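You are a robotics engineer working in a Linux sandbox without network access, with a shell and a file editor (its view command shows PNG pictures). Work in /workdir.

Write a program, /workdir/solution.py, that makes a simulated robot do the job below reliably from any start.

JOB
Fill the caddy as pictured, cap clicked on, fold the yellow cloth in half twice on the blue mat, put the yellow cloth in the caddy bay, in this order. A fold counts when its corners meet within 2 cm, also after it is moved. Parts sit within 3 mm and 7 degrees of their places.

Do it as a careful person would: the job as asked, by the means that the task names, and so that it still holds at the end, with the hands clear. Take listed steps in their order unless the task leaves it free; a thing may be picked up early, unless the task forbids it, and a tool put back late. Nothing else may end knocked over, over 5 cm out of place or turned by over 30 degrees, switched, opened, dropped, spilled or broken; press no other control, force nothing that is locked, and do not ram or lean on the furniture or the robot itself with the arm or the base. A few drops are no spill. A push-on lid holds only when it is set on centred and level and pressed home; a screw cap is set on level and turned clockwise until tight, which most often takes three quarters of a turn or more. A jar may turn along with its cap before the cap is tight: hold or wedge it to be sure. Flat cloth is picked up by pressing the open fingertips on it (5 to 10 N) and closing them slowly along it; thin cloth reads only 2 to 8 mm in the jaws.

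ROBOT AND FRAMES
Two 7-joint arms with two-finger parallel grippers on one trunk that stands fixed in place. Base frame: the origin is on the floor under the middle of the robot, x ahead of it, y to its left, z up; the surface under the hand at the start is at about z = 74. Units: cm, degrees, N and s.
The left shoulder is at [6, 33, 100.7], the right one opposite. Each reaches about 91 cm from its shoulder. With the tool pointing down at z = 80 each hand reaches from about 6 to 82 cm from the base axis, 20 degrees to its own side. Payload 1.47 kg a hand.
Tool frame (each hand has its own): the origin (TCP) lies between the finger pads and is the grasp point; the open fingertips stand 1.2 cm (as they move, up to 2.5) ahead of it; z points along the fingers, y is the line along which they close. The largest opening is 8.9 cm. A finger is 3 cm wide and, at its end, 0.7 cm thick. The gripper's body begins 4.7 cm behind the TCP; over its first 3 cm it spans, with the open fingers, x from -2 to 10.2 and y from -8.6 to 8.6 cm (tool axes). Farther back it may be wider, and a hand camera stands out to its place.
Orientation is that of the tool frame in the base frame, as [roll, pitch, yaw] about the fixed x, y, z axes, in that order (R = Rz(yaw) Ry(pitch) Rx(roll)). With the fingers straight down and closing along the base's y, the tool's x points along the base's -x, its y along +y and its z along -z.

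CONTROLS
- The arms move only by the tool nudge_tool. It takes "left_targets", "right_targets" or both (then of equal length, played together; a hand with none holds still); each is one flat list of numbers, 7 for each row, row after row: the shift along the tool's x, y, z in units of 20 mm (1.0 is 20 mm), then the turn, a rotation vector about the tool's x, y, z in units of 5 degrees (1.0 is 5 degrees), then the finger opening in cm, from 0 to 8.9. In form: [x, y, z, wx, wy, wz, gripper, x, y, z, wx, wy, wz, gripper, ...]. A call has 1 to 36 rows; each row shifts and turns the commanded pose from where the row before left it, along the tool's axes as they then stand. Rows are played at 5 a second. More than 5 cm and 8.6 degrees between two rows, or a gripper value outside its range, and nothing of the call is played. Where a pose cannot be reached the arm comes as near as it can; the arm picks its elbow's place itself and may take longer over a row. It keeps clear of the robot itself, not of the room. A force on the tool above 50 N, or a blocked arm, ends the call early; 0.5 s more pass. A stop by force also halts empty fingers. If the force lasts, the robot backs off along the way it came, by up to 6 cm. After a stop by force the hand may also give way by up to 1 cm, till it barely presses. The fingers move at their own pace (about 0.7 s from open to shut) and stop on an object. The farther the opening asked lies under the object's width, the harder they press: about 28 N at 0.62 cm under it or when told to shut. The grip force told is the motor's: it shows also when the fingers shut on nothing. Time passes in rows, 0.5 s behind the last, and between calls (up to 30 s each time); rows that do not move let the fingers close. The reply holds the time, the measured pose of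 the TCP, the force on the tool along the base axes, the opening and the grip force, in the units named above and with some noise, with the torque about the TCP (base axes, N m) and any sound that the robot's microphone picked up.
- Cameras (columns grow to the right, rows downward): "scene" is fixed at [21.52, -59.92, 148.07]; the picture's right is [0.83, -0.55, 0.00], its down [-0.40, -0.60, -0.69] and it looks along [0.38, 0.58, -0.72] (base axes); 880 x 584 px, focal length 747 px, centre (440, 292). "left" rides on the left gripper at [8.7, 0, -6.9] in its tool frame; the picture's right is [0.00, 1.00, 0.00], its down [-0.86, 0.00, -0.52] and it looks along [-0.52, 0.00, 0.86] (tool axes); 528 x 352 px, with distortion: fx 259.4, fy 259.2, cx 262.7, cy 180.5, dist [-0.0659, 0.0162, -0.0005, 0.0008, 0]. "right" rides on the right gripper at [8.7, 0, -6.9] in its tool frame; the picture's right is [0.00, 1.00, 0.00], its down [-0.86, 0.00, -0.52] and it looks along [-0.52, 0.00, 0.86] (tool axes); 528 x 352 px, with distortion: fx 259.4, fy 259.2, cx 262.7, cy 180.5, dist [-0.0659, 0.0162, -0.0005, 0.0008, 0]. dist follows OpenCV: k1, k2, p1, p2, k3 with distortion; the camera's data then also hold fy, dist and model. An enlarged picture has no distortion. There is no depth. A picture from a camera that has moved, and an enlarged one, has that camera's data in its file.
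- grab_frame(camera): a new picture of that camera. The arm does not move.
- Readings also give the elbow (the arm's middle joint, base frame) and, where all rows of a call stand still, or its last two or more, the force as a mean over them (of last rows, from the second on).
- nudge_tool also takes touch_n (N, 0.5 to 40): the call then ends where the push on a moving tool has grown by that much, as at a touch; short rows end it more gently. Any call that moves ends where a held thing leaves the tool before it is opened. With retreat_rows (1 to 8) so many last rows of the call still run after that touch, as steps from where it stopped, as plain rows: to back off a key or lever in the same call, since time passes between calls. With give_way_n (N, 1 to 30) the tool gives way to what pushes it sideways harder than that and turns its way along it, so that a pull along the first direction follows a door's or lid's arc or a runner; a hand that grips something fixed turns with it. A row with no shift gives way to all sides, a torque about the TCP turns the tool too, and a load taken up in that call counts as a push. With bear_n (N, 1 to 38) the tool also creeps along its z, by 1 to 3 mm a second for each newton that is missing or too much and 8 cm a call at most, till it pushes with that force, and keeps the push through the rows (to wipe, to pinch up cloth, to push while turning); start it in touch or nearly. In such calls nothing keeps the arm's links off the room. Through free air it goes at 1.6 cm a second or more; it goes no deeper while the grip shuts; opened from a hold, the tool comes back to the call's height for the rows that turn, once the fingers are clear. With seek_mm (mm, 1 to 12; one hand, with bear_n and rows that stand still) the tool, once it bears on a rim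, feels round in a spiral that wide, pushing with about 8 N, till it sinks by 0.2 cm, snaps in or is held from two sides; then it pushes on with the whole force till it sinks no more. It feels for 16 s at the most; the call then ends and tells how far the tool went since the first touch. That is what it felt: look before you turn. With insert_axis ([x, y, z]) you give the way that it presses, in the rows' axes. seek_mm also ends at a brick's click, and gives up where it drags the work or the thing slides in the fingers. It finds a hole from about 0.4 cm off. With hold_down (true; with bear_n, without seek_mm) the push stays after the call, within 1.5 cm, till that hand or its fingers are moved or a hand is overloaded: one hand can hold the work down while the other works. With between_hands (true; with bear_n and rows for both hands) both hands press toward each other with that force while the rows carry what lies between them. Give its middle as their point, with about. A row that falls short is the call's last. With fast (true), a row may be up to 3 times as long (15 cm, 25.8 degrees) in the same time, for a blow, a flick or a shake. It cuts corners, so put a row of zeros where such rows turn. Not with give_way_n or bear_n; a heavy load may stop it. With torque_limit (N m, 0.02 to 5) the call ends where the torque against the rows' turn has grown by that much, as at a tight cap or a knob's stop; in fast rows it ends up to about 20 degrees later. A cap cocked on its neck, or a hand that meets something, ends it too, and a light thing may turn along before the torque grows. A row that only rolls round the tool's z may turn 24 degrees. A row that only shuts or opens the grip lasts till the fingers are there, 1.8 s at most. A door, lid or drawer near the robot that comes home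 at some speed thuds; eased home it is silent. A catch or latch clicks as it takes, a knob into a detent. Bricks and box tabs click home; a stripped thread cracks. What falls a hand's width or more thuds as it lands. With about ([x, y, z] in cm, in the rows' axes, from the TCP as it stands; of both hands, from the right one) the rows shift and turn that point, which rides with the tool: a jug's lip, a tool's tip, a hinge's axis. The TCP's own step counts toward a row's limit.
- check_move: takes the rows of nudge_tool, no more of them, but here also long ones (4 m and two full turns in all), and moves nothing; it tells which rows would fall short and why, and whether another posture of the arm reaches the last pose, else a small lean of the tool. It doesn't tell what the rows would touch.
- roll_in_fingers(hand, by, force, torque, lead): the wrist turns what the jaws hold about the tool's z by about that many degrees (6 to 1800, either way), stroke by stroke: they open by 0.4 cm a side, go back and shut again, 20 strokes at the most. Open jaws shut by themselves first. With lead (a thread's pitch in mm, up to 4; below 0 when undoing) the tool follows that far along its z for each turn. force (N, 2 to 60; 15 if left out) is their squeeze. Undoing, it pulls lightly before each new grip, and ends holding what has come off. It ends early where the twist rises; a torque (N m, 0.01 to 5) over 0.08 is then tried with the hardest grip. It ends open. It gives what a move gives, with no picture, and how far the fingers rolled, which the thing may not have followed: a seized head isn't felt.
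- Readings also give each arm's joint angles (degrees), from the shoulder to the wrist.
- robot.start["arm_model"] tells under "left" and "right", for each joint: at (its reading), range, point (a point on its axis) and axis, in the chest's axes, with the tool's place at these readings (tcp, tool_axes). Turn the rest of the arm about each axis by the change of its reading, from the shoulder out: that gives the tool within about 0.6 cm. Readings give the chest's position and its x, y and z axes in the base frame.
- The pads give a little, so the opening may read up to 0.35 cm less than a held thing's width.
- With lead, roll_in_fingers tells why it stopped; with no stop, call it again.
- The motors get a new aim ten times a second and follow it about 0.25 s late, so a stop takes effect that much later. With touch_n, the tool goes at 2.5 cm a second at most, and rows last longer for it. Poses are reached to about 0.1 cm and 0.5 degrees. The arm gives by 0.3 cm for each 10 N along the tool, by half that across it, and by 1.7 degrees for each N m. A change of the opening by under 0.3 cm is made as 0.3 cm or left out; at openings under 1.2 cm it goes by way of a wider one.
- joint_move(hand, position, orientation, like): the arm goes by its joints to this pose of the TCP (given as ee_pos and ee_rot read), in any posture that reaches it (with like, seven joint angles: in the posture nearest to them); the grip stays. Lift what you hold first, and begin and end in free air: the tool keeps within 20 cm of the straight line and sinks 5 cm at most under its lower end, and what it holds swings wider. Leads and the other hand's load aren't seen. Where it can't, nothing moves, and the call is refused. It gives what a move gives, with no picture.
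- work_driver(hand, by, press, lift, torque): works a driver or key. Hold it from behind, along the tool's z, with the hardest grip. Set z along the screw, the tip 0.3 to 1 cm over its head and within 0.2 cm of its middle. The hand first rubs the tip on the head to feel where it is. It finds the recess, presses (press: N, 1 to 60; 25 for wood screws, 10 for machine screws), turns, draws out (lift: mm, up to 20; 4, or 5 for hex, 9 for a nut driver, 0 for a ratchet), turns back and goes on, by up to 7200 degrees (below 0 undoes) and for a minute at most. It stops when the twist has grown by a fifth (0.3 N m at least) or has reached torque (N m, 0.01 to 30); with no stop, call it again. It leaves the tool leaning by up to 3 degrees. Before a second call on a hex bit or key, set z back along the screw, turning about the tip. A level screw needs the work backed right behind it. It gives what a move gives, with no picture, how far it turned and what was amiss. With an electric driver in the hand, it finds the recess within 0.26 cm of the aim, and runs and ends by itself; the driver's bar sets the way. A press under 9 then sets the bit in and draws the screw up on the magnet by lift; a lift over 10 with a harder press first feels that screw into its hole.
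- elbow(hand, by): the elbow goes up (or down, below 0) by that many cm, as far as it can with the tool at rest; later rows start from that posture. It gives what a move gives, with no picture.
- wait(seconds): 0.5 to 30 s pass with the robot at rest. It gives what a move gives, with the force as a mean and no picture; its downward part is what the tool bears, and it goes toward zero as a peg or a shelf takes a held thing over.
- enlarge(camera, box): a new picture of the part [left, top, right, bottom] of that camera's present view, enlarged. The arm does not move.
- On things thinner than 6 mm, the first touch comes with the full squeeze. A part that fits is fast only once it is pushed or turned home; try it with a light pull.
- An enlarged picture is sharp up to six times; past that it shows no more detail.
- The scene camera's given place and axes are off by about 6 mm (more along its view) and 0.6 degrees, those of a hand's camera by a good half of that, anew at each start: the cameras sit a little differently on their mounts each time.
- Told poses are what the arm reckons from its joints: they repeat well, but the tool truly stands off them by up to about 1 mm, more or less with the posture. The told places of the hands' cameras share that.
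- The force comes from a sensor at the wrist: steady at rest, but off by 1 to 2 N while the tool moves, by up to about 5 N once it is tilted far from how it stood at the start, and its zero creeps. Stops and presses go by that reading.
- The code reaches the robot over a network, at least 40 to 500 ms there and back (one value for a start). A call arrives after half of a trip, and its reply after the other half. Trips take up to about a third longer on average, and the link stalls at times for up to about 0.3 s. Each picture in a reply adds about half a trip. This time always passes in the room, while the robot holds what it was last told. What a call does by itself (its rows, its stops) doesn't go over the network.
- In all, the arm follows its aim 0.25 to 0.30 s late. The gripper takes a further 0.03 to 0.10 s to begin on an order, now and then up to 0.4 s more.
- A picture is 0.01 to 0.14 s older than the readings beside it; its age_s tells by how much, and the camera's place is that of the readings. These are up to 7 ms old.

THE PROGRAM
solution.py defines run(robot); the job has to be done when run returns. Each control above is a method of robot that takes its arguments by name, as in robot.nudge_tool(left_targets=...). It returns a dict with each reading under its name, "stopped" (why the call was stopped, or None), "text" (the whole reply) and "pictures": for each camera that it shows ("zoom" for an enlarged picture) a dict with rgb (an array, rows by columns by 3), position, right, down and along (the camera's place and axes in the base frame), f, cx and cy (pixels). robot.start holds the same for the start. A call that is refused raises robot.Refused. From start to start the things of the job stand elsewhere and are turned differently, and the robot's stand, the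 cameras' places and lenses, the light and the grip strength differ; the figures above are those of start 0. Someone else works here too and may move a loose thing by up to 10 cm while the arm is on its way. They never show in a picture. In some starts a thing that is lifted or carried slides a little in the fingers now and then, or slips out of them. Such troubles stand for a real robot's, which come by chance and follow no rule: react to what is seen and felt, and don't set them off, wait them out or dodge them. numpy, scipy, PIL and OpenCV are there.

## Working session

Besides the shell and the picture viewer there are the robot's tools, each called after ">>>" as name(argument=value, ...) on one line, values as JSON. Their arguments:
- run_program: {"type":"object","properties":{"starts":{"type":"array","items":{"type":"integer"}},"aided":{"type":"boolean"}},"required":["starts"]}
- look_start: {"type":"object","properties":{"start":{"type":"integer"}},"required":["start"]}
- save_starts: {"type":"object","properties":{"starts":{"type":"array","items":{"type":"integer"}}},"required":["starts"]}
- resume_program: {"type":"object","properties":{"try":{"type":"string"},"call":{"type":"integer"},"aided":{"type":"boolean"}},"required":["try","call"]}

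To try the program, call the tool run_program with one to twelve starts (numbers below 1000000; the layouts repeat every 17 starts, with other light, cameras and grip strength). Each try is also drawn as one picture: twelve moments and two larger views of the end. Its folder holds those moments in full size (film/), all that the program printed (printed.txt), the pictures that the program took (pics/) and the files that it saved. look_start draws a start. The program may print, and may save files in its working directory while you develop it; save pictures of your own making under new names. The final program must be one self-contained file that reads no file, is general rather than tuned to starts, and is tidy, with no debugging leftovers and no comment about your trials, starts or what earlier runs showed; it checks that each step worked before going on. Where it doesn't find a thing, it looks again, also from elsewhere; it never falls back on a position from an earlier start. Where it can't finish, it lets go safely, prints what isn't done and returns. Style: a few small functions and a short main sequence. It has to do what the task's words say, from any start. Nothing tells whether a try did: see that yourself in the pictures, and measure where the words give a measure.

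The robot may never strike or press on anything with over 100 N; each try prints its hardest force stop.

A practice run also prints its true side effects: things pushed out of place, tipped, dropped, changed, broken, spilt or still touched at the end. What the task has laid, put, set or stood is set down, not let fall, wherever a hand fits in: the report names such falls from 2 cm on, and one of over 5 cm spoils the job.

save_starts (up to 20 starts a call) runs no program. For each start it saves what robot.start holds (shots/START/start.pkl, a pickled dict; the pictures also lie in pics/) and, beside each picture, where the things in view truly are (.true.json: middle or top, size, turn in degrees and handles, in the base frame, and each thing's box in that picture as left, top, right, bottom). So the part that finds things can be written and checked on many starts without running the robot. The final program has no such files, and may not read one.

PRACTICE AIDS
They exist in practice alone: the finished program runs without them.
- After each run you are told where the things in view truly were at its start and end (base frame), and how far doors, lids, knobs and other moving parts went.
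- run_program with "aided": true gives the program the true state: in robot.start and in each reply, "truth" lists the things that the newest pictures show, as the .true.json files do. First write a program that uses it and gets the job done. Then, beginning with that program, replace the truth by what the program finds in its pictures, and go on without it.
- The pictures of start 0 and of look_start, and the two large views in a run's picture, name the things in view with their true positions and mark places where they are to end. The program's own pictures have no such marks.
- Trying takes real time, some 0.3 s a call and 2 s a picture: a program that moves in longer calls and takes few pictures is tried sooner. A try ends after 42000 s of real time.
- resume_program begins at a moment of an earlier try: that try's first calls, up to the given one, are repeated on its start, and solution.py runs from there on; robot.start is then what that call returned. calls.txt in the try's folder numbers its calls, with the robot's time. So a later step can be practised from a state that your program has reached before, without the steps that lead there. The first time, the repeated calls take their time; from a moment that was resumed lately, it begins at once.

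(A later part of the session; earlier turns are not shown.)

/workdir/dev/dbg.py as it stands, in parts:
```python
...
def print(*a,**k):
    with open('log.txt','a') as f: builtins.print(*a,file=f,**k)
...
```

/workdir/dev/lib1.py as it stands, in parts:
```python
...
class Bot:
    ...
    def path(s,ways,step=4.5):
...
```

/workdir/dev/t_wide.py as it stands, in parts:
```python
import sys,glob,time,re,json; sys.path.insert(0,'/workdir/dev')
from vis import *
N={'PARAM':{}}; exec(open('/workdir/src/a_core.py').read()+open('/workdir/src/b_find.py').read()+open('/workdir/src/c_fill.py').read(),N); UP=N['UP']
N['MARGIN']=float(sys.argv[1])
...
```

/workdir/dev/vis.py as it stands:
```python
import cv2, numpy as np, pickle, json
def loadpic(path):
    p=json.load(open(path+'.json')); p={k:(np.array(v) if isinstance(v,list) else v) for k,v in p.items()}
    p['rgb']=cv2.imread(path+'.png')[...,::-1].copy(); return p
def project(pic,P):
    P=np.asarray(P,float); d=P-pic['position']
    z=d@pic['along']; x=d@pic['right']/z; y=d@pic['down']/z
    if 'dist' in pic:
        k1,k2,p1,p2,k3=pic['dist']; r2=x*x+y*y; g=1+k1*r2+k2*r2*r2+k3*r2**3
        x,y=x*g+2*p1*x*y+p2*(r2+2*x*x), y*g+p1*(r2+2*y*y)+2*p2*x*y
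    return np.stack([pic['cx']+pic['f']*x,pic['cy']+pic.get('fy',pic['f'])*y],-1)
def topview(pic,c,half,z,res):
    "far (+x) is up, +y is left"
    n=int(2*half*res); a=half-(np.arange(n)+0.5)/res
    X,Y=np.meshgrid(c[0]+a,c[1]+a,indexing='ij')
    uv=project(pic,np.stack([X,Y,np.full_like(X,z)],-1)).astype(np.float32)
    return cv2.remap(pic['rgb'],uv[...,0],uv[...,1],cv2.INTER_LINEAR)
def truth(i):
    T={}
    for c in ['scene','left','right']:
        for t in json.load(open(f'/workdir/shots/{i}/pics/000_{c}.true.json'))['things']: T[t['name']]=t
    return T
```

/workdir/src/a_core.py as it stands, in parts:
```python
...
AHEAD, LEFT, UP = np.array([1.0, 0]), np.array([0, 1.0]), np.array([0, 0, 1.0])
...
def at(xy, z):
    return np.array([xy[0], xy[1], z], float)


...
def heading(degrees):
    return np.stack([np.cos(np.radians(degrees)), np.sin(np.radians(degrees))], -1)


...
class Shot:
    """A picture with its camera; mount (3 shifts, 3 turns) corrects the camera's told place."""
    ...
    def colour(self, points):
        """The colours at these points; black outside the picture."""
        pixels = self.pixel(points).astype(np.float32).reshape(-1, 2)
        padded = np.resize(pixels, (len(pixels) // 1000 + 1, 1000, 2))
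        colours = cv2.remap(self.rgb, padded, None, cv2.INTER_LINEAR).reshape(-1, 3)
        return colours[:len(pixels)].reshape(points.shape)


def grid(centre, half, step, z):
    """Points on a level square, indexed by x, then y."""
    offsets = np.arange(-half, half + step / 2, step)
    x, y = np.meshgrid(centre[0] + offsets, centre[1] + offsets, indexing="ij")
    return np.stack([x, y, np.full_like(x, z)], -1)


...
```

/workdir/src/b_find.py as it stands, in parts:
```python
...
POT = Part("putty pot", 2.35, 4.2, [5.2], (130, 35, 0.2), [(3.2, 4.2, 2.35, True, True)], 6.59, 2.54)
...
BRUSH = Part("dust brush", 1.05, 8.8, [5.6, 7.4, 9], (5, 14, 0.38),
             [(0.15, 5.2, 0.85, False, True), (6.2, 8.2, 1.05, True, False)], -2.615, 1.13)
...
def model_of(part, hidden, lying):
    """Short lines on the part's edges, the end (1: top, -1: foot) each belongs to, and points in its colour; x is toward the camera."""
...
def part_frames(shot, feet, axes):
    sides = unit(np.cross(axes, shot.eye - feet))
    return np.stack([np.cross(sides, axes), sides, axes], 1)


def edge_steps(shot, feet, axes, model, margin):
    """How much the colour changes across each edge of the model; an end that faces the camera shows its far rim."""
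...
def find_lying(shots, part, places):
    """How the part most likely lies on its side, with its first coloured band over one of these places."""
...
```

View /workdir/tmp/m.png

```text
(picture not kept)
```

```bash
cd /workdir; cat > tmp/t1.py <<'E'
import sys,glob,time,re,json; sys.path.insert(0,'/workdir/dev')
from vis import *
N={'PARAM':{}}; exec(open('/workdir/src/a_core.py').read()+open('/workdir/src/b_find.py').read(),N); globals().update(N)
np.set_printoptions(precision=2,suppress=True,linewidth=200)
def shots(d,ns):
    L=open(f'/workdir/runs/{d}/log.txt').read().split('\n'); mount=np.array(L[0][L[0].index('[')+1:L[0].index(']')].split(),float)[5:]
    return [Shot(loadpic(f'/workdir/runs/{d}/pics/{n:03d}_right'),mount) for n in ns]
sh=shots('044_start25',(55,58)); P=np.array([61.7,-31.3,76.3])
pl=grid(P,7,.3,74).reshape(-1,3)
for s in ([sh[0]],[sh[1]],sh): print(find_lying(s,POT,pl))
ax=at(heading(192),0); foot=P-ax*2.1; m=model_of(POT,0,True)
for s in sh:
    c=s.colour(foot+m[3]@part_frames(s,foot[None],ax[None])[0]); print(cv2.cvtColor(c[None],cv2.COLOR_RGB2HSV)[0].T); print(edge_steps(s,foot[None],ax[None],m,.2))
sh=shots('044_start17',(287,289)); P=np.array([43.3,11.7,74.1]); m=model_of(BRUSH,0,False)
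for s in sh:
    c=s.colour(P+m[3]@part_frames(s,P[None],UP[None])[0]); print(cv2.cvtColor(c[None],cv2.COLOR_RGB2HSV)[0].T)
E
python3 tmp/t1.py
```

```text
Sighting(score=np.float64(0.958069384098053), foot=array([ 63.4 , -30.6 ,  76.35]), axis=array([-0.95, -0.32,  0.  ]))
Sighting(score=0, foot=array([ 51.  , -38.3 ,  76.35]), axis=array([1., 0., 0.]))
Sighting(score=np.float64(0.5225333273410797), foot=array([ 63.46, -29.95,  76.35]), axis=array([-1.  , -0.07,  0.  ]))
[[ 42.67 102.09 106.83  66.5  109.04 108.9   81.51 108.81 108.55  81.32 112.14 111.25]
 [  0.29   0.51   0.53   0.33   0.49   0.48   0.38   0.49   0.47   0.43   0.52   0.53]
 [164.95  99.19 102.52 128.23 115.12 115.4  116.88 109.69 110.91  94.56  93.42  89.77]]
[[0.61 1.06 1.05 1.13 1.16 1.29 1.48 1.45 0.51 0.86 0.93 0.84 0.71 0.53 0.51 1.07 0.54 0.89 0.32 0.34 0.44 0.4  0.43 0.44 0.44 0.93 0.12 0.77 0.79 0.69 0.72 0.59 0.61 0.58]]
[[ 38.83 100.2  107.76  71.45 101.41 101.08  95.72 111.1  110.14  80.04  99.82  99.55]
 [  0.27   0.49   0.5    0.35   0.41   0.41   0.5    0.52   0.52   0.47   0.53   0.51]
 [188.28 105.13 111.7  107.46 119.7  120.09  85.71  89.33  93.85  71.89  74.26  74.29]]
[[0.56 1.13 1.3  1.15 1.41 1.51 1.38 1.06 0.1  1.02 0.97 0.86 0.65 0.99 1.22 1.23 1.08 0.85 0.12 0.04 0.14 0.28 0.34 0.17 0.13 0.84 0.14 0.42 0.4  0.45 0.32 0.37 0.37 0.37]]
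[[338.6  342.27 345.35 344.56 348.18 350.37 341.02 344.59 348.11 327.15 333.5  337.78]
 [  0.55   0.58   0.62   0.61   0.63   0.67   0.6    0.63   0.65   0.49   0.54   0.59]
 [114.88 123.28 130.92  99.59 113.9  121.01  82.46  93.72 101.38  72.97  80.78  87.31]]
[[308.87 321.73 325.3  331.9  339.37 342.26 334.55 341.17 344.68 331.99 337.46 341.81]
 [  0.41   0.48   0.51   0.56   0.59   0.64   0.58   0.62   0.66   0.55   0.59   0.63]
 [ 60.5   70.07  73.49  57.25  65.65  68.63  55.33  62.02  66.06  66.47  76.22  79.78]]
```

```bash
cd /workdir; ls; wc -l src/*.py dev/*.py; cat src/a_core.py
```

```text
__pycache__
dev
montage.py
pics
runs
shots
solution.py
src
start0
tmp
   282 src/a_core.py
   260 src/b_find.py
   349 src/c_fill.py
   325 src/d_cloth.py
    16 dev/data.py
    29 dev/dbg.py
    25 dev/dry.py
    15 dev/e1.py
    10 dev/e10.py
    17 dev/e11.py
    29 dev/e12.py
     5 dev/e13.py
    12 dev/e14.py
    10 dev/e15.py
     4 dev/e16.py
    19 dev/e17.py
    25 dev/e18.py
     9 dev/e19.py
    18 dev/e2.py
    14 dev/e20.py
    27 dev/e3.py
    17 dev/e4.py
    27 dev/e5.py
    17 dev/e6.py
    17 dev/e7.py
    50 dev/e8.py
    65 dev/e9.py
    16 dev/f2.py
    20 dev/kin.py
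    85 dev/lib0.py
   100 dev/lib1.py
    15 dev/lib2.py
    77 dev/lib3.py
    50 dev/lib4.py
    41 dev/lib5.py
     7 dev/m1.py
    21 dev/m2.py
    13 dev/m3.py
    18 dev/m4.py
    36 dev/mock.py
    10 dev/mon.py
     8 dev/pairs.py
    24 dev/pairs2.py
    14 dev/seq.py
    11 dev/t_lie.py
    26 dev/t_loc.py
    24 dev/t_plan.py
    19 dev/t_wide.py
    28 dev/tab.py
     3 dev/v.py
    22 dev/vis.py
     9 dev/x0.py
    25 dev/x1.py
    17 dev/x2.py
  2432 total
"""Fill the cleaning caddy, fold the yellow cloth twice on the blue mat and lay it in the caddy's bay.

Units are cm, degrees and N, in the base frame.  A hand's attitude is a yaw (where its camera side
points) and a lean (a level vector, in degrees, toward which the fingertips swing out).
"""
import re
from collections import namedtuple

import cv2
import numpy as np
from scipy.ndimage import gaussian_filter1d, minimum_filter1d
from scipy.optimize import least_squares
from scipy.spatial.transform import Rotation

TABLE = 74.0
HANDS = ("left", "right")
SHOULDER = {"left": np.array([6, 33, 100.7]), "right": np.array([6, -33, 100.7])}
WRIST_BACK, WRIST_REACH = 24, 68.5
OPEN, GIVE = 8.9, 0.042
CARRY = TABLE + 19
PARK = {"left": np.array([35, 46, 104.0]), "right": np.array([42, -24, 104.0])}
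CAMERA, CLEAR_SIGHT = np.array([8.7, 0, -6.9]), np.array([-0.33, 0, 0.944])
UPRIGHT = np.zeros(2)
AHEAD, LEFT, UP = np.array([1.0, 0]), np.array([0, 1.0]), np.array([0, 0, 1.0])


class Stuck(Exception):
    """A step could not be finished."""


class Upset(Exception):
    """A move was cut short by a knock, a slip or the arm's reach."""


# ---------------------------------------------------------------- geometry

def at(xy, z):
    return np.array([xy[0], xy[1], z], float)


def at_level(vectors):
    return np.c_[vectors, np.zeros(len(vectors))]


def length(v):
    return np.linalg.norm(v, axis=-1)


def unit(v):
    return v / np.maximum(length(v), 1e-9)[..., None]


def angle(v):
    return np.degrees(np.arctan2(v[1], v[0]))


def heading(degrees):
    return np.stack([np.cos(np.radians(degrees)), np.sin(np.radians(degrees))], -1)


def wrap(degrees):
    return (degrees + 180) % 360 - 180


def across(v):
    """The level vector turned a quarter turn to the left."""
    return np.stack([-v[..., 1], v[..., 0]], -1)


def placed(points, pose):
    """Points given in a frame that stands at pose (x, y, yaw), in the base frame."""
    out = np.array(points, float)
    ahead = heading(pose[2])
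    out[..., :2] = pose[:2] + out[..., :1] * ahead + out[..., 1:2] * across(ahead)
    return out


def seen_from(pose, points):
    """The x and y of these points in a frame that stands at pose."""
    ahead = heading(pose[2])
    return (points[..., :2] - pose[:2]) @ np.stack([ahead, across(ahead)], -1)


def tool_axes(yaw, lean):
    swing = Rotation.from_rotvec([lean[1], -lean[0], 0], degrees=True)
    return (swing * Rotation.from_euler("xyz", [180, 0, yaw], degrees=True)).as_matrix()


def attitude(axes):
    """The yaw and lean of these tool axes."""
    lean = unit(axes[:2, 2]) * np.degrees(np.arccos(np.clip(-axes[2, 2], -1, 1)))
    return -angle((tool_axes(0, lean).T @ axes)[:, 0]), lean


def fingertip(opening):
    """How far the fingertips stand ahead of the TCP."""
    return 5.5 * np.sqrt(1 - ((opening / 2 - 0.9) / 5.5) ** 2) - 3


def reaches(hand, point, lean):
    wrist = point - WRIST_BACK * tool_axes(0, lean)[:, 2] - SHOULDER[hand]
    return length(wrist) <= WRIST_REACH


def lean_to_reach(hand, point, axis=None, lean=UPRIGHT):
    """This lean with the least added (along axis, else away from the shoulder) that brings the point within reach."""
    outward = unit(point[:2] - SHOULDER[hand][:2])
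    axis = outward if axis is None else axis * np.sign(axis @ outward)
    return lean + axis * next((tilt for tilt in range(40) if reaches(hand, point, lean + axis * tilt)), 40)


# ---------------------------------------------------------------- pictures

class Shot:
    """A picture with its camera; mount (3 shifts, 3 turns) corrects the camera's told place."""

    def __init__(self, picture, mount):
        self.picture = picture
        self.rgb = np.ascontiguousarray(picture["rgb"], np.float32)
        self.remount(mount)

    def remount(self, mount):
        axes = np.array([self.picture[name] for name in ("right", "down", "along")], float)
        self.eye = np.array(self.picture["position"], float) + mount[:3] @ axes
        self.axes = Rotation.from_rotvec(mount[3:], degrees=True).as_matrix() @ axes

    def pixel(self, points):
        seen = (points - self.eye) @ self.axes.T
        x, y = np.moveaxis(np.clip(seen[..., :2] / np.maximum(seen[..., 2:], 0.1), -1.6, 1.6), -1, 0)
        k1, k2, p1, p2, k3 = self.picture.get("dist", [0] * 5)
        r2 = x * x + y * y
        gain = 1 + r2 * (k1 + r2 * (k2 + r2 * k3))
        x, y = (x * gain + 2 * p1 * x * y + p2 * (r2 + 2 * x * x),
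                y * gain + 2 * p2 * x * y + p1 * (r2 + 2 * y * y))
        f = self.picture["f"]
        return np.stack([self.picture["cx"] + f * x, self.picture["cy"] + self.picture.get("fy", f) * y], -1)

    def colour(self, points):
        """The colours at these points; black outside the picture."""
        pixels = self.pixel(points).astype(np.float32).reshape(-1, 2)
        padded = np.resize(pixels, (len(pixels) // 1000 + 1, 1000, 2))
        colours = cv2.remap(self.rgb, padded, None, cv2.INTER_LINEAR).reshape(-1, 3)
        return colours[:len(pixels)].reshape(points.shape)


def grid(centre, half, step, z):
    """Points on a level square, indexed by x, then y."""
    offsets = np.arange(-half, half + step / 2, step)
    x, y = np.meshgrid(centre[0] + offsets, centre[1] + offsets, indexing="ij")
    return np.stack([x, y, np.full_like(x, z)], -1)


def has_colour(rgb, hue, spread, saturation):
    hsv = cv2.cvtColor(np.ascontiguousarray(rgb, np.float32).reshape(-1, 1, 3), cv2.COLOR_RGB2HSV).reshape(rgb.shape)
    return (abs(wrap(hsv[..., 0] - hue)) < spread) & (hsv[..., 1] > saturation) & (hsv[..., 2] > 30)


# ---------------------------------------------------------------- arms

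class Arms:
    """Moves the hands through waypoints: dicts with any of p, xy, z, yaw, lean and grip."""

    FIELDS = {"p": slice(0, 3), "xy": slice(0, 2), "z": 2, "yaw": 3, "lean": slice(4, 6), "grip": 6}

    def __init__(self, robot):
        self.robot, self.reply = robot, robot.start
        self.grip = {hand: min(self.width(hand), OPEN) for hand in HANDS}
        self.mount = {hand: np.zeros(6) for hand in HANDS}
        self.aimed, self.clicked = {}, False

    def position(self, hand):
        return np.array(self.reply[hand + "_ee_pos"], float)

    def width(self, hand):
        return self.reply[hand + "_gripper_width"]

    def force(self, hand):
        return np.array(self.reply[hand + "_wrist_force"], float)

    def state(self, hand):
        """x, y, z, yaw, lean (2) and grip that the next row starts from."""
        if hand in self.aimed:
            return self.aimed[hand].copy()
        yaw, lean = attitude(Rotation.from_euler("xyz", self.reply[hand + "_ee_rot"], degrees=True).as_matrix())
        wound = self.reply[hand + "_joint angles"][6] * (1 if hand == "left" else -1)
        wound += angle(self.position(hand) - SHOULDER[hand])
        return np.r_[self.position(hand), wound + wrap(yaw - wound), lean, self.grip[hand]]

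    def _path(self, ways, step):
        now = {hand: self.state(hand) for hand in ways}
        path = {hand: [] for hand in ways}
        for waypoints in zip(*ways.values()):
            goal = {hand: now[hand].copy() for hand in ways}
            for hand, waypoint in zip(ways, waypoints):
                for name, value in waypoint.items():
                    goal[hand][self.FIELDS[name]] = value
            gaps = [goal[hand] - now[hand] for hand in ways]
            count = int(max(max(length(gap[:3]) / step, length(gap[3:6]) / 7) for gap in gaps)) + 1
            for hand in ways:
                states = np.linspace(now[hand], goal[hand], count + 1)[1:]
                states[:, 6] = goal[hand][6]
                path[hand] += list(states)
            now = goal
        return path

    def _rows(self, hand, states):
        rows, before = [], self.state(hand)
        for state in states:
            axes = tool_axes(before[3], before[4:6])
            turn = Rotation.from_matrix(axes.T @ tool_axes(state[3], state[4:6])).as_rotvec(degrees=True)
            rows += [*(state[:3] - before[:3]) @ axes / 2, *turn / 5, state[6]]
            before = state
        return [float(number) for number in rows]

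    def move(self, ways, step=4.5, **options):
        """Plays the hands' waypoints together; False if a touch that was asked for ended the move."""
        path = self._path(ways, step)
        for first in range(0, len(next(iter(path.values()))), 36):
            piece = {hand: states[first:first + 36] for hand, states in path.items()}
            rows = {hand + "_targets": self._rows(hand, states) for hand, states in piece.items()}
            self.reply = self.robot.nudge_tool(**rows, **options)
            self.clicked |= re.search("heard:.*(snap|click)", self.reply["text"]) is not None
            for hand, states in piece.items():
                self.grip[hand], self.aimed[hand] = states[-1][6], states[-1]
                pressing = length(self.force(hand)) > 4 and length(self.position(hand) - states[-1][:3]) < 3
                if self.reply["stopped"] or "bear_n" in options or not pressing:
                    del self.aimed[hand]
                if "bear_n" in options and not self.reply["stopped"]:
                    self.aimed[hand] = self.state(hand) - np.eye(7)[2] * GIVE * options["bear_n"]
            if self.reply["stopped"]:
                if "seek_mm" in options or "touch_n" in options and "as much as was asked" in self.reply["stopped"]:
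                    return False
                raise Upset(self.reply["stopped"])
            if "out of reach" in self.reply["text"] and any(length(self.position(hand) - piece[hand][-1][:3]) > 3 for hand in piece):
                raise Upset("a hand fell short")
        return True

    def go(self, hand, *waypoints, **options):
        return self.move({hand: waypoints}, **options)

    def can(self, ways):
        """Whether the hands would get through these waypoints."""
        rows = {hand + "_targets": self._rows(hand, states) for hand, states in self._path(ways, 4.5).items()}
        return "fall short" not in self.robot.check_move(**rows)["text"]

    def unwind(self, hand, point, yaw):
        """Goes to the point with the elbow up and the wrist in the middle of its range."""
        side = 1 if hand == "left" else -1
        swing = -side * float(angle(point - SHOULDER[hand]))
        self.aimed.pop(hand, None)
        self.reply = self.robot.joint_move(hand=hand, position=[float(v) for v in point], orientation=[180, 0, yaw],
                                           like=[swing, 0, 0, 115, 0, 65, swing + side * yaw])

    def look(self, hand):
        return Shot(self.robot.grab_frame(camera=hand)["pictures"][hand], self.mount[hand])

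    def look_at(self, hand, xy, distance=44, yaw=0):
        """A picture from that far off, with xy in the middle of what the fingers leave free."""
        for tilt in range(45):
            lean = heading(yaw) * 15 + unit(xy - SHOULDER[hand][:2]) * tilt
            point = at(xy, TABLE) - tool_axes(yaw, lean) @ (CAMERA + distance * CLEAR_SIGHT)
            if reaches(hand, point, lean):
                break
        self.rise(hand)
        self.go(hand, dict(p=point, yaw=yaw, lean=lean, grip=OPEN))
        return self.look(hand)

    def above(self, hand, z):
        """The waypoint over the hand's place, at least this high."""
        point = at(self.position(hand), max(self.position(hand)[2], z))
        return dict(p=point, lean=lean_to_reach(hand, point, lean=self.state(hand)[4:6]))

    def rise(self, hand):
        if self.position(hand)[2] < CARRY - 1:
            self.go(hand, self.above(hand, CARRY))

    def park(self, hand):
        self.rise(hand)
        if length(self.position(hand) - PARK[hand]) > 1:
            self.go(hand, dict(p=PARK[hand], yaw=0, lean=UPRIGHT, grip=OPEN))
            if abs(self.reply[hand + "_joint angles"][2]) > 15:
                self.unwind(hand, PARK[hand], 0)
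```

```bash
cd /workdir; cat src/b_find.py
```

```text
# ---------------------------------------------------------------- finding the caddy, the mat and the parts

# bands: (bottom, top, radius, top face in sight, has the part's colour); socket: place in the row of rings
Part = namedtuple("Part", "name radius height holds colour bands socket ring")
POT = Part("putty pot", 2.35, 4.2, [5.2], (130, 35, 0.2), [(3.2, 4.2, 2.35, True, True)], 6.59, 2.54)
SWAB = Part("swab tube", 1.3, 8.0, [6.3, 8], (26, 9, 0.45),
            [(7.0, 8.0, 1.3, True, True), (3.0, 5.9, 1.2, False, True)], 1.28, 1.48)
BRUSH = Part("dust brush", 1.05, 8.8, [5.6, 7.4, 9], (5, 14, 0.38),
             [(0.15, 5.2, 0.85, False, True), (6.2, 8.2, 1.05, True, False)], -2.615, 1.13)
SPRAY = Part("screen spray", 1.7, 10.6, [6.8, 8.4], (198, 12, 0.25),
             [(0.15, 2.7, 1.67, False, True), (7.3, 7.8, 1.67, True, True)], -7.12, 1.94)
CAP = Part("spray cap", 1.3, 2.8, [3.3], (223, 12, 0.2), [(0.1, 2.7, 1.3, True, True)], -7.12, None)
Sighting = namedtuple("Sighting", "score foot axis")
SURE, LIKELY = 1.08, 0.9
WIDE, SNUG = 1.8, 0.7
SOCKETED = (POT, SWAB, BRUSH, SPRAY)
SOCKET_ROW, DIVIDER, BAY = 9.59, 6.13, -3.5
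RIM = np.array([9.65, 13.14])
FLOOR, RING_TOP, RIM_TOP = TABLE + 0.4, TABLE + 2.36, TABLE + 2.6
MAT_HALF, MAT_TOP = np.array([19.0, 20.5]), TABLE + 0.1
RACK = np.array([9, -48.5])
MAT_BLUE = (215, 14, 0.35)


def caddy_lines():
    """Points on the bright top edges of the caddy (rings, rim, divider) and the level normals there."""
    points, normals = [], []
    for part in SOCKETED:
        for normal in heading(np.arange(0, 360, 20 / part.ring)):
            points.append(at((part.socket, SOCKET_ROW) + normal * part.ring, RING_TOP))
            normals.append(normal)
    for y in (RIM[1], DIVIDER, -RIM[1]):
        for x in np.arange(-8.5, 8.6, 0.5):
            points.append((x, y, RIM_TOP))
            normals.append(LEFT)
    for x in (RIM[0], -RIM[0]):
        for y in np.arange(-12, 12.1, 0.5):
            points.append((x, y, RIM_TOP))
            normals.append(AHEAD)
    return np.array(points), at_level(normals)


CADDY_POINTS, CADDY_NORMALS = caddy_lines()


def on_caddy(points, pose):
    """Caddy points in the base frame; pose is x, y, yaw and two slopes, for it may rest on the mat's edge."""
    points = np.array(points, float)
    points[..., 2] += (points[..., :2] @ pose[3:] + abs(pose[3:]) @ RIM) / 100
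    return placed(points, pose)


def match_caddy(shots, near, half, yaws):
    """The caddy's rough pose: where its edges best cover the pictures' thin bright lines."""
    step, size = 0.2, 85
    plan = grid(near, half + size * step, step, RIM_TOP)
    greys = [np.log(shot.colour(plan).min(-1) + 20) for shot in shots]
    lines = sum(np.minimum(cv2.morphologyEx(grey, cv2.MORPH_TOPHAT, np.ones((5, 5), np.uint8)), 0.2) for grey in greys)
    lines = cv2.GaussianBlur(lines, (0, 0), 1) - cv2.GaussianBlur(lines, (0, 0), 4)
    best = (-np.inf, None)
    for yaw in yaws:
        cells = np.rint(placed(CADDY_POINTS, np.array([0, 0, yaw]))[:, :2] / step).astype(int) + size
        stencil = np.zeros((2 * size + 1,) * 2, np.float32)
        stencil[tuple(cells.T)] = 1
        _, score, _, (j, i) = cv2.minMaxLoc(cv2.matchTemplate(lines, stencil, cv2.TM_CCORR))
        best = max(best, (score, (*plan[i + size, j + size, :2], yaw, 0, 0)))
    return np.array(best[1])


def trace_caddy(shot, pose, span):
    """Which of the caddy's edge points have a bright line within span of them, and its pixels."""
    offsets = np.arange(-span - 0.16, span + 0.17, 0.02)
    normals = placed(CADDY_NORMALS, np.array([0, 0, pose[2]]))
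    probes = on_caddy(CADDY_POINTS, pose)[:, None] + normals[:, None] * offsets[:, None]
    grey = shot.colour(probes).min(-1)
    slope = np.gradient(np.log(grey + 20), axis=1) / 0.02
    rise, fall = slope[:, :-16], -slope[:, 16:]
    best = (np.minimum(rise, fall) + 0.3 * (rise + fall)).argmax(1)
    rows = np.arange(len(best))
    seen = (np.minimum(rise, fall)[rows, best] > 0.25) & (grey.min(1) > 0) & (grey[rows, best + 8] > 70)
    return seen, shot.pixel(probes[rows, best + 8])[seen]


def edge_errors(shot, pose, seen, pixels):
    """How far (cm) the traced pixels lie beside the caddy's edges."""
    points = on_caddy(CADDY_POINTS[seen], pose)
    normals = placed(CADDY_NORMALS[seen], np.array([0, 0, pose[2]]))
    here = shot.pixel(points)
    square = across(shot.pixel(points + 0.1 * np.cross(normals, [0, 0, 1])) - here)
    scale = ((shot.pixel(points + 0.1 * normals) - here) * square).sum(1)
    return 0.1 * ((pixels - here) * square).sum(1) / np.where(scale == 0, 1, scale)


def fit_caddy(shots, pose, mount=None):
    """Refines the pose and, if given, the camera's mount; also tells the share of edge points that agree."""
    def errors(values):
        if mount is not None:
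            for shot in shots:
                shot.remount(values[5:])
        return np.concatenate([(values[3:5] - pose[3:]) * stiffness, values[5:] * 0.2]
                              + [edge_errors(shot, values[:5], *trace) for shot, trace in zip(shots, traces)])

    stiffness = 1 if mount is None else 0.1
    values, traces = np.r_[pose, [] if mount is None else mount], []
    for span in (0.9, 0.6, 0.3, 0.2):
        traces = [trace_caddy(shot, values[:5], span) for shot in shots]
        if sum(seen.sum() for seen, _ in traces) < 30:
            return values, 0
        values = least_squares(errors, values, loss="cauchy", f_scale=span / 5).x
    return values, (abs(errors(values)) < 0.08).sum() / len(CADDY_POINTS) / len(shots)


def follow_caddy(shot, last):
    """The caddy's pose in this picture, given where it stood last, or None."""
    rough = match_caddy([shot], last, 13, last[2] + np.arange(-42, 43, 3.0))
    pose, share = fit_caddy([shot], np.r_[rough[:3], last[3:]])
    return pose if share > 0.25 else None


def socket_of(part, caddy):
    return on_caddy([part.socket, SOCKET_ROW, FLOOR], caddy)


def find_mat(shots):
    """The middle of the mat, which lies square to the robot, or None."""
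    step = 0.25
    plan = grid((60, 10), 50, step, TABLE + 0.1)
    blue = np.zeros(plan.shape[:2], bool)
    for shot in shots:
        blue |= has_colour(shot.colour(plan), *MAT_BLUE)
    size = np.rint(2 * MAT_HALF / step).astype(int)
    stencil = np.pad(np.ones(size, np.float32), 6, constant_values=-1)
    _, score, _, (j, i) = cv2.minMaxLoc(cv2.matchTemplate(blue.astype(np.float32), stencil, cv2.TM_CCORR))
    return plan[i + 6, j + 6, :2] + MAT_HALF - step / 2 if score > 0.5 * size.prod() else None


def find_edge(shot, mat):
    """The x of the table's front edge: where its bright top ends in front of the mat."""
    plan = grid(mat - (22, 12), 6, 0.05, TABLE)[40:-65]
    grey = np.log(shot.colour(plan).mean(-1) + 20)
    return plan[3 + np.median(grey[6:] - grey[:-6], axis=1).argmax(), 0, 0]


def model_of(part, hidden, lying):
    """Short lines on the part's edges, the end (1: top, -1: foot) each belongs to, and points in its colour; x is toward the camera."""
    lines, coloured, near = [], [], at_level(heading(np.linspace(-70, 70, 9)))
    for bottom, top, radius, lid, tinted in part.bands:
        bottom = max(bottom, hidden)
        lines += [(n * radius + UP * z, np.cross(UP, n), end) for z, end in ((bottom, -(bottom < 0.2)), (top, lid)) for n in near]
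        lines += [(n * radius + UP * z, UP, 0) for n in at_level([LEFT, -LEFT])
                  for z in np.arange(0.3 if lying and len(part.bands) == 1 else bottom + 0.25, top, 0.5)]
        if tinted:
            coloured += [n * radius * 0.9 + UP * z for n in near[1::2] for z in np.linspace(bottom, top, 5)[1:-1]]
            coloured += [at(n * radius * 0.8, top) for n in heading(np.arange(-120, 121, 30)) if lid and not lying]
    return *map(np.array, zip(*lines)), np.array(coloured)


def part_frames(shot, feet, axes):
    sides = unit(np.cross(axes, shot.eye - feet))
    return np.stack([np.cross(sides, axes), sides, axes], 1)


def edge_steps(shot, feet, axes, model, margin):
    """How much the colour changes across each edge of the model; an end that faces the camera shows its far rim."""
    points, directions, ends, _ = model
    frames, facing = part_frames(shot, feet, axes), np.sign(((shot.eye - feet) * axes).sum(1))
    mirror = np.where((ends == facing[:, None])[..., None], (-1, 1, 1), 1)
    points = feet[:, None] + points * mirror @ frames
    aside = margin * unit(np.cross(directions * mirror @ frames, points - shot.eye))
    return length(np.log(shot.colour(points + aside) + 20) - np.log(shot.colour(points - aside) + 20))


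def match_part(shots, part, feet, axes, hidden=0):
    """Of these poses for the part, the one that best fits all the pictures, refined; its lowest cm may be hidden."""
    feet, axes = (values.reshape(-1, 3) for values in np.broadcast_arrays(feet, axes))
    lying = not axes[:, 2].any()
    model = model_of(part, hidden, lying)
    share = np.mean([has_colour(shot.colour(feet[:, None] + model[3] @ part_frames(shot, feet, axes)), *part.colour)
                     for shot in shots], (0, 2))
    if share.max() <= 0.4:
        return Sighting(0, feet[0], axes[0])
    feet, axes, share = (values[share > max(0.4, share.max() - 0.3)] for values in (feet, axes, share))

    def scores(feet, axes, margin):
        return np.minimum([edge_steps(shot, feet, axes, model, margin) / 0.4 for shot in shots], 1).mean((0, 2))

    best = (scores(feet, axes, 0.25) + 0.3 * share).argmax()
    foot, axis, share = feet[best], axes[best], share[best]
    for half, step, margin in ((0.4, 0.08, 0.12), (0.12, 0.02, 0.06)):
        turns = at_level(heading(angle(axis) + np.linspace(-20, 20, 7) * half)) if lying else UP
        feet, axes = (values.reshape(-1, 3) for values in np.broadcast_arrays(grid(foot, half, step, foot[2])[..., None, :], turns))
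        best = np.sqrt([edge_steps(shot, feet, axes, model, margin) for shot in shots]).mean((0, 2)).argmax()
        foot, axis = feet[best], axes[best]
    return Sighting(scores(foot[None], axis[None], 0.2)[0] + 0.3 * share, foot, axis)


def find_lying(shots, part, places):
    """How the part most likely lies on its side, with its first coloured band over one of these places."""
    places = places + UP * part.radius
    tinted = has_colour(shots[-1].colour(places + unit(shots[-1].eye - places) * part.radius), *part.colour)
    places = np.r_[places[:1], places[tinted][::1 + tinted.sum() // 3000]]
    axes = at_level(heading(np.arange(0, 360, 12)))
    return match_part(shots, part, places[:, None] - axes * sum(part.bands[0][:2]) / 2, axes)


# ---------------------------------------------------------------- finding the cloth

class Cloth:
    """The cloth's outline, anticlockwise seen from above, as a picture shows it at height z."""

    STEP = 0.1

    def __init__(self, shot, near, z):
        plan = grid(near, 36, self.STEP, z)
        red, green, blue = np.moveaxis(shot.colour(plan), -1, 0)
        yellow = ((np.minimum(red, green) - blue) / (red + 15) > 0.4).astype(np.uint8)
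        rings, _ = cv2.findContours(yellow, cv2.RETR_EXTERNAL, cv2.CHAIN_APPROX_NONE)
        ring = max(rings, key=cv2.contourArea, default=np.zeros((1, 1, 2), np.int32))
        self.area = cv2.contourArea(ring) * self.STEP ** 2
        ring = gaussian_filter1d(plan[ring[:, 0, 1], ring[:, 0, 0], :2], 1.5, axis=0, mode="wrap")
        way = np.cumsum(length(ring - np.roll(ring, 1, 0))) + 1e-6
        even = np.arange(0, way[-1], self.STEP)
        self.ring = np.stack([np.interp(even, way, values, period=way[-1]) for values in ring.T], -1)
        self.middle, sides, turn = cv2.minAreaRect(self.ring.astype(np.float32))
        self.middle = np.array(self.middle)
        self.ahead = heading((turn + 45) % 90 - 45)
        self.depth, self.width = np.ptp(self.ring @ self.ahead), np.ptp(self.ring @ across(self.ahead))
        self.fullness = self.area / max(np.prod(sides), 1)

    def walk(self, index, distance):
        """The point that far along the outline."""
        return self.ring[(index + round(distance / self.STEP)) % len(self.ring)]

    def corner(self, degrees):
        """The index of the sharp corner that lies farthest in this direction."""
        index = np.arange(len(self.ring))
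        bluntness = angle((self.walk(index, -2.5) - self.ring).T) - angle((self.walk(index, 2.5) - self.ring).T)
        bluntness %= 360
        sharp = (bluntness == minimum_filter1d(bluntness, 25, mode="wrap")) & (bluntness < 128)
        return (self.ring @ heading(degrees) + 100 * sharp).argmax()

    def grip_at(self, index, way):
        """Where to pinch the edge that leaves this corner (way 1: anticlockwise), and the edge's direction."""
        tip = self.ring[index]
        along, side = (unit(self.walk(index, sign * 3.5) - self.walk(index, sign * 0.4)) for sign in (way, -way))
        inward = way * across(along)
        skew = np.clip(side @ along / max(side @ inward, 0.1), -0.2, 0.5)
        return tip + inward * 2.35 + along * (PARAM.get("along", 1.0) + 2.35 * skew), along

    def side(self, outward):
        """The middle of the straight side that faces this way, and the direction from there into the cloth."""
        band = self.ring[self.ring @ outward > (self.ring @ outward).max() - 2.5]
        first, last = (band[(band @ (outward + way * across(outward))).argmax()] for way in (-1, 1))
        return (first + last) / 2, across(unit(last - first))

    def is_rectangle(self, width, depth, fullness):
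        """Whether width and depth lie in these ranges and the outline fills so much of its box."""
        return width[0] < self.width < width[1] and depth[0] < self.depth < depth[1] and self.fullness > fullness
```

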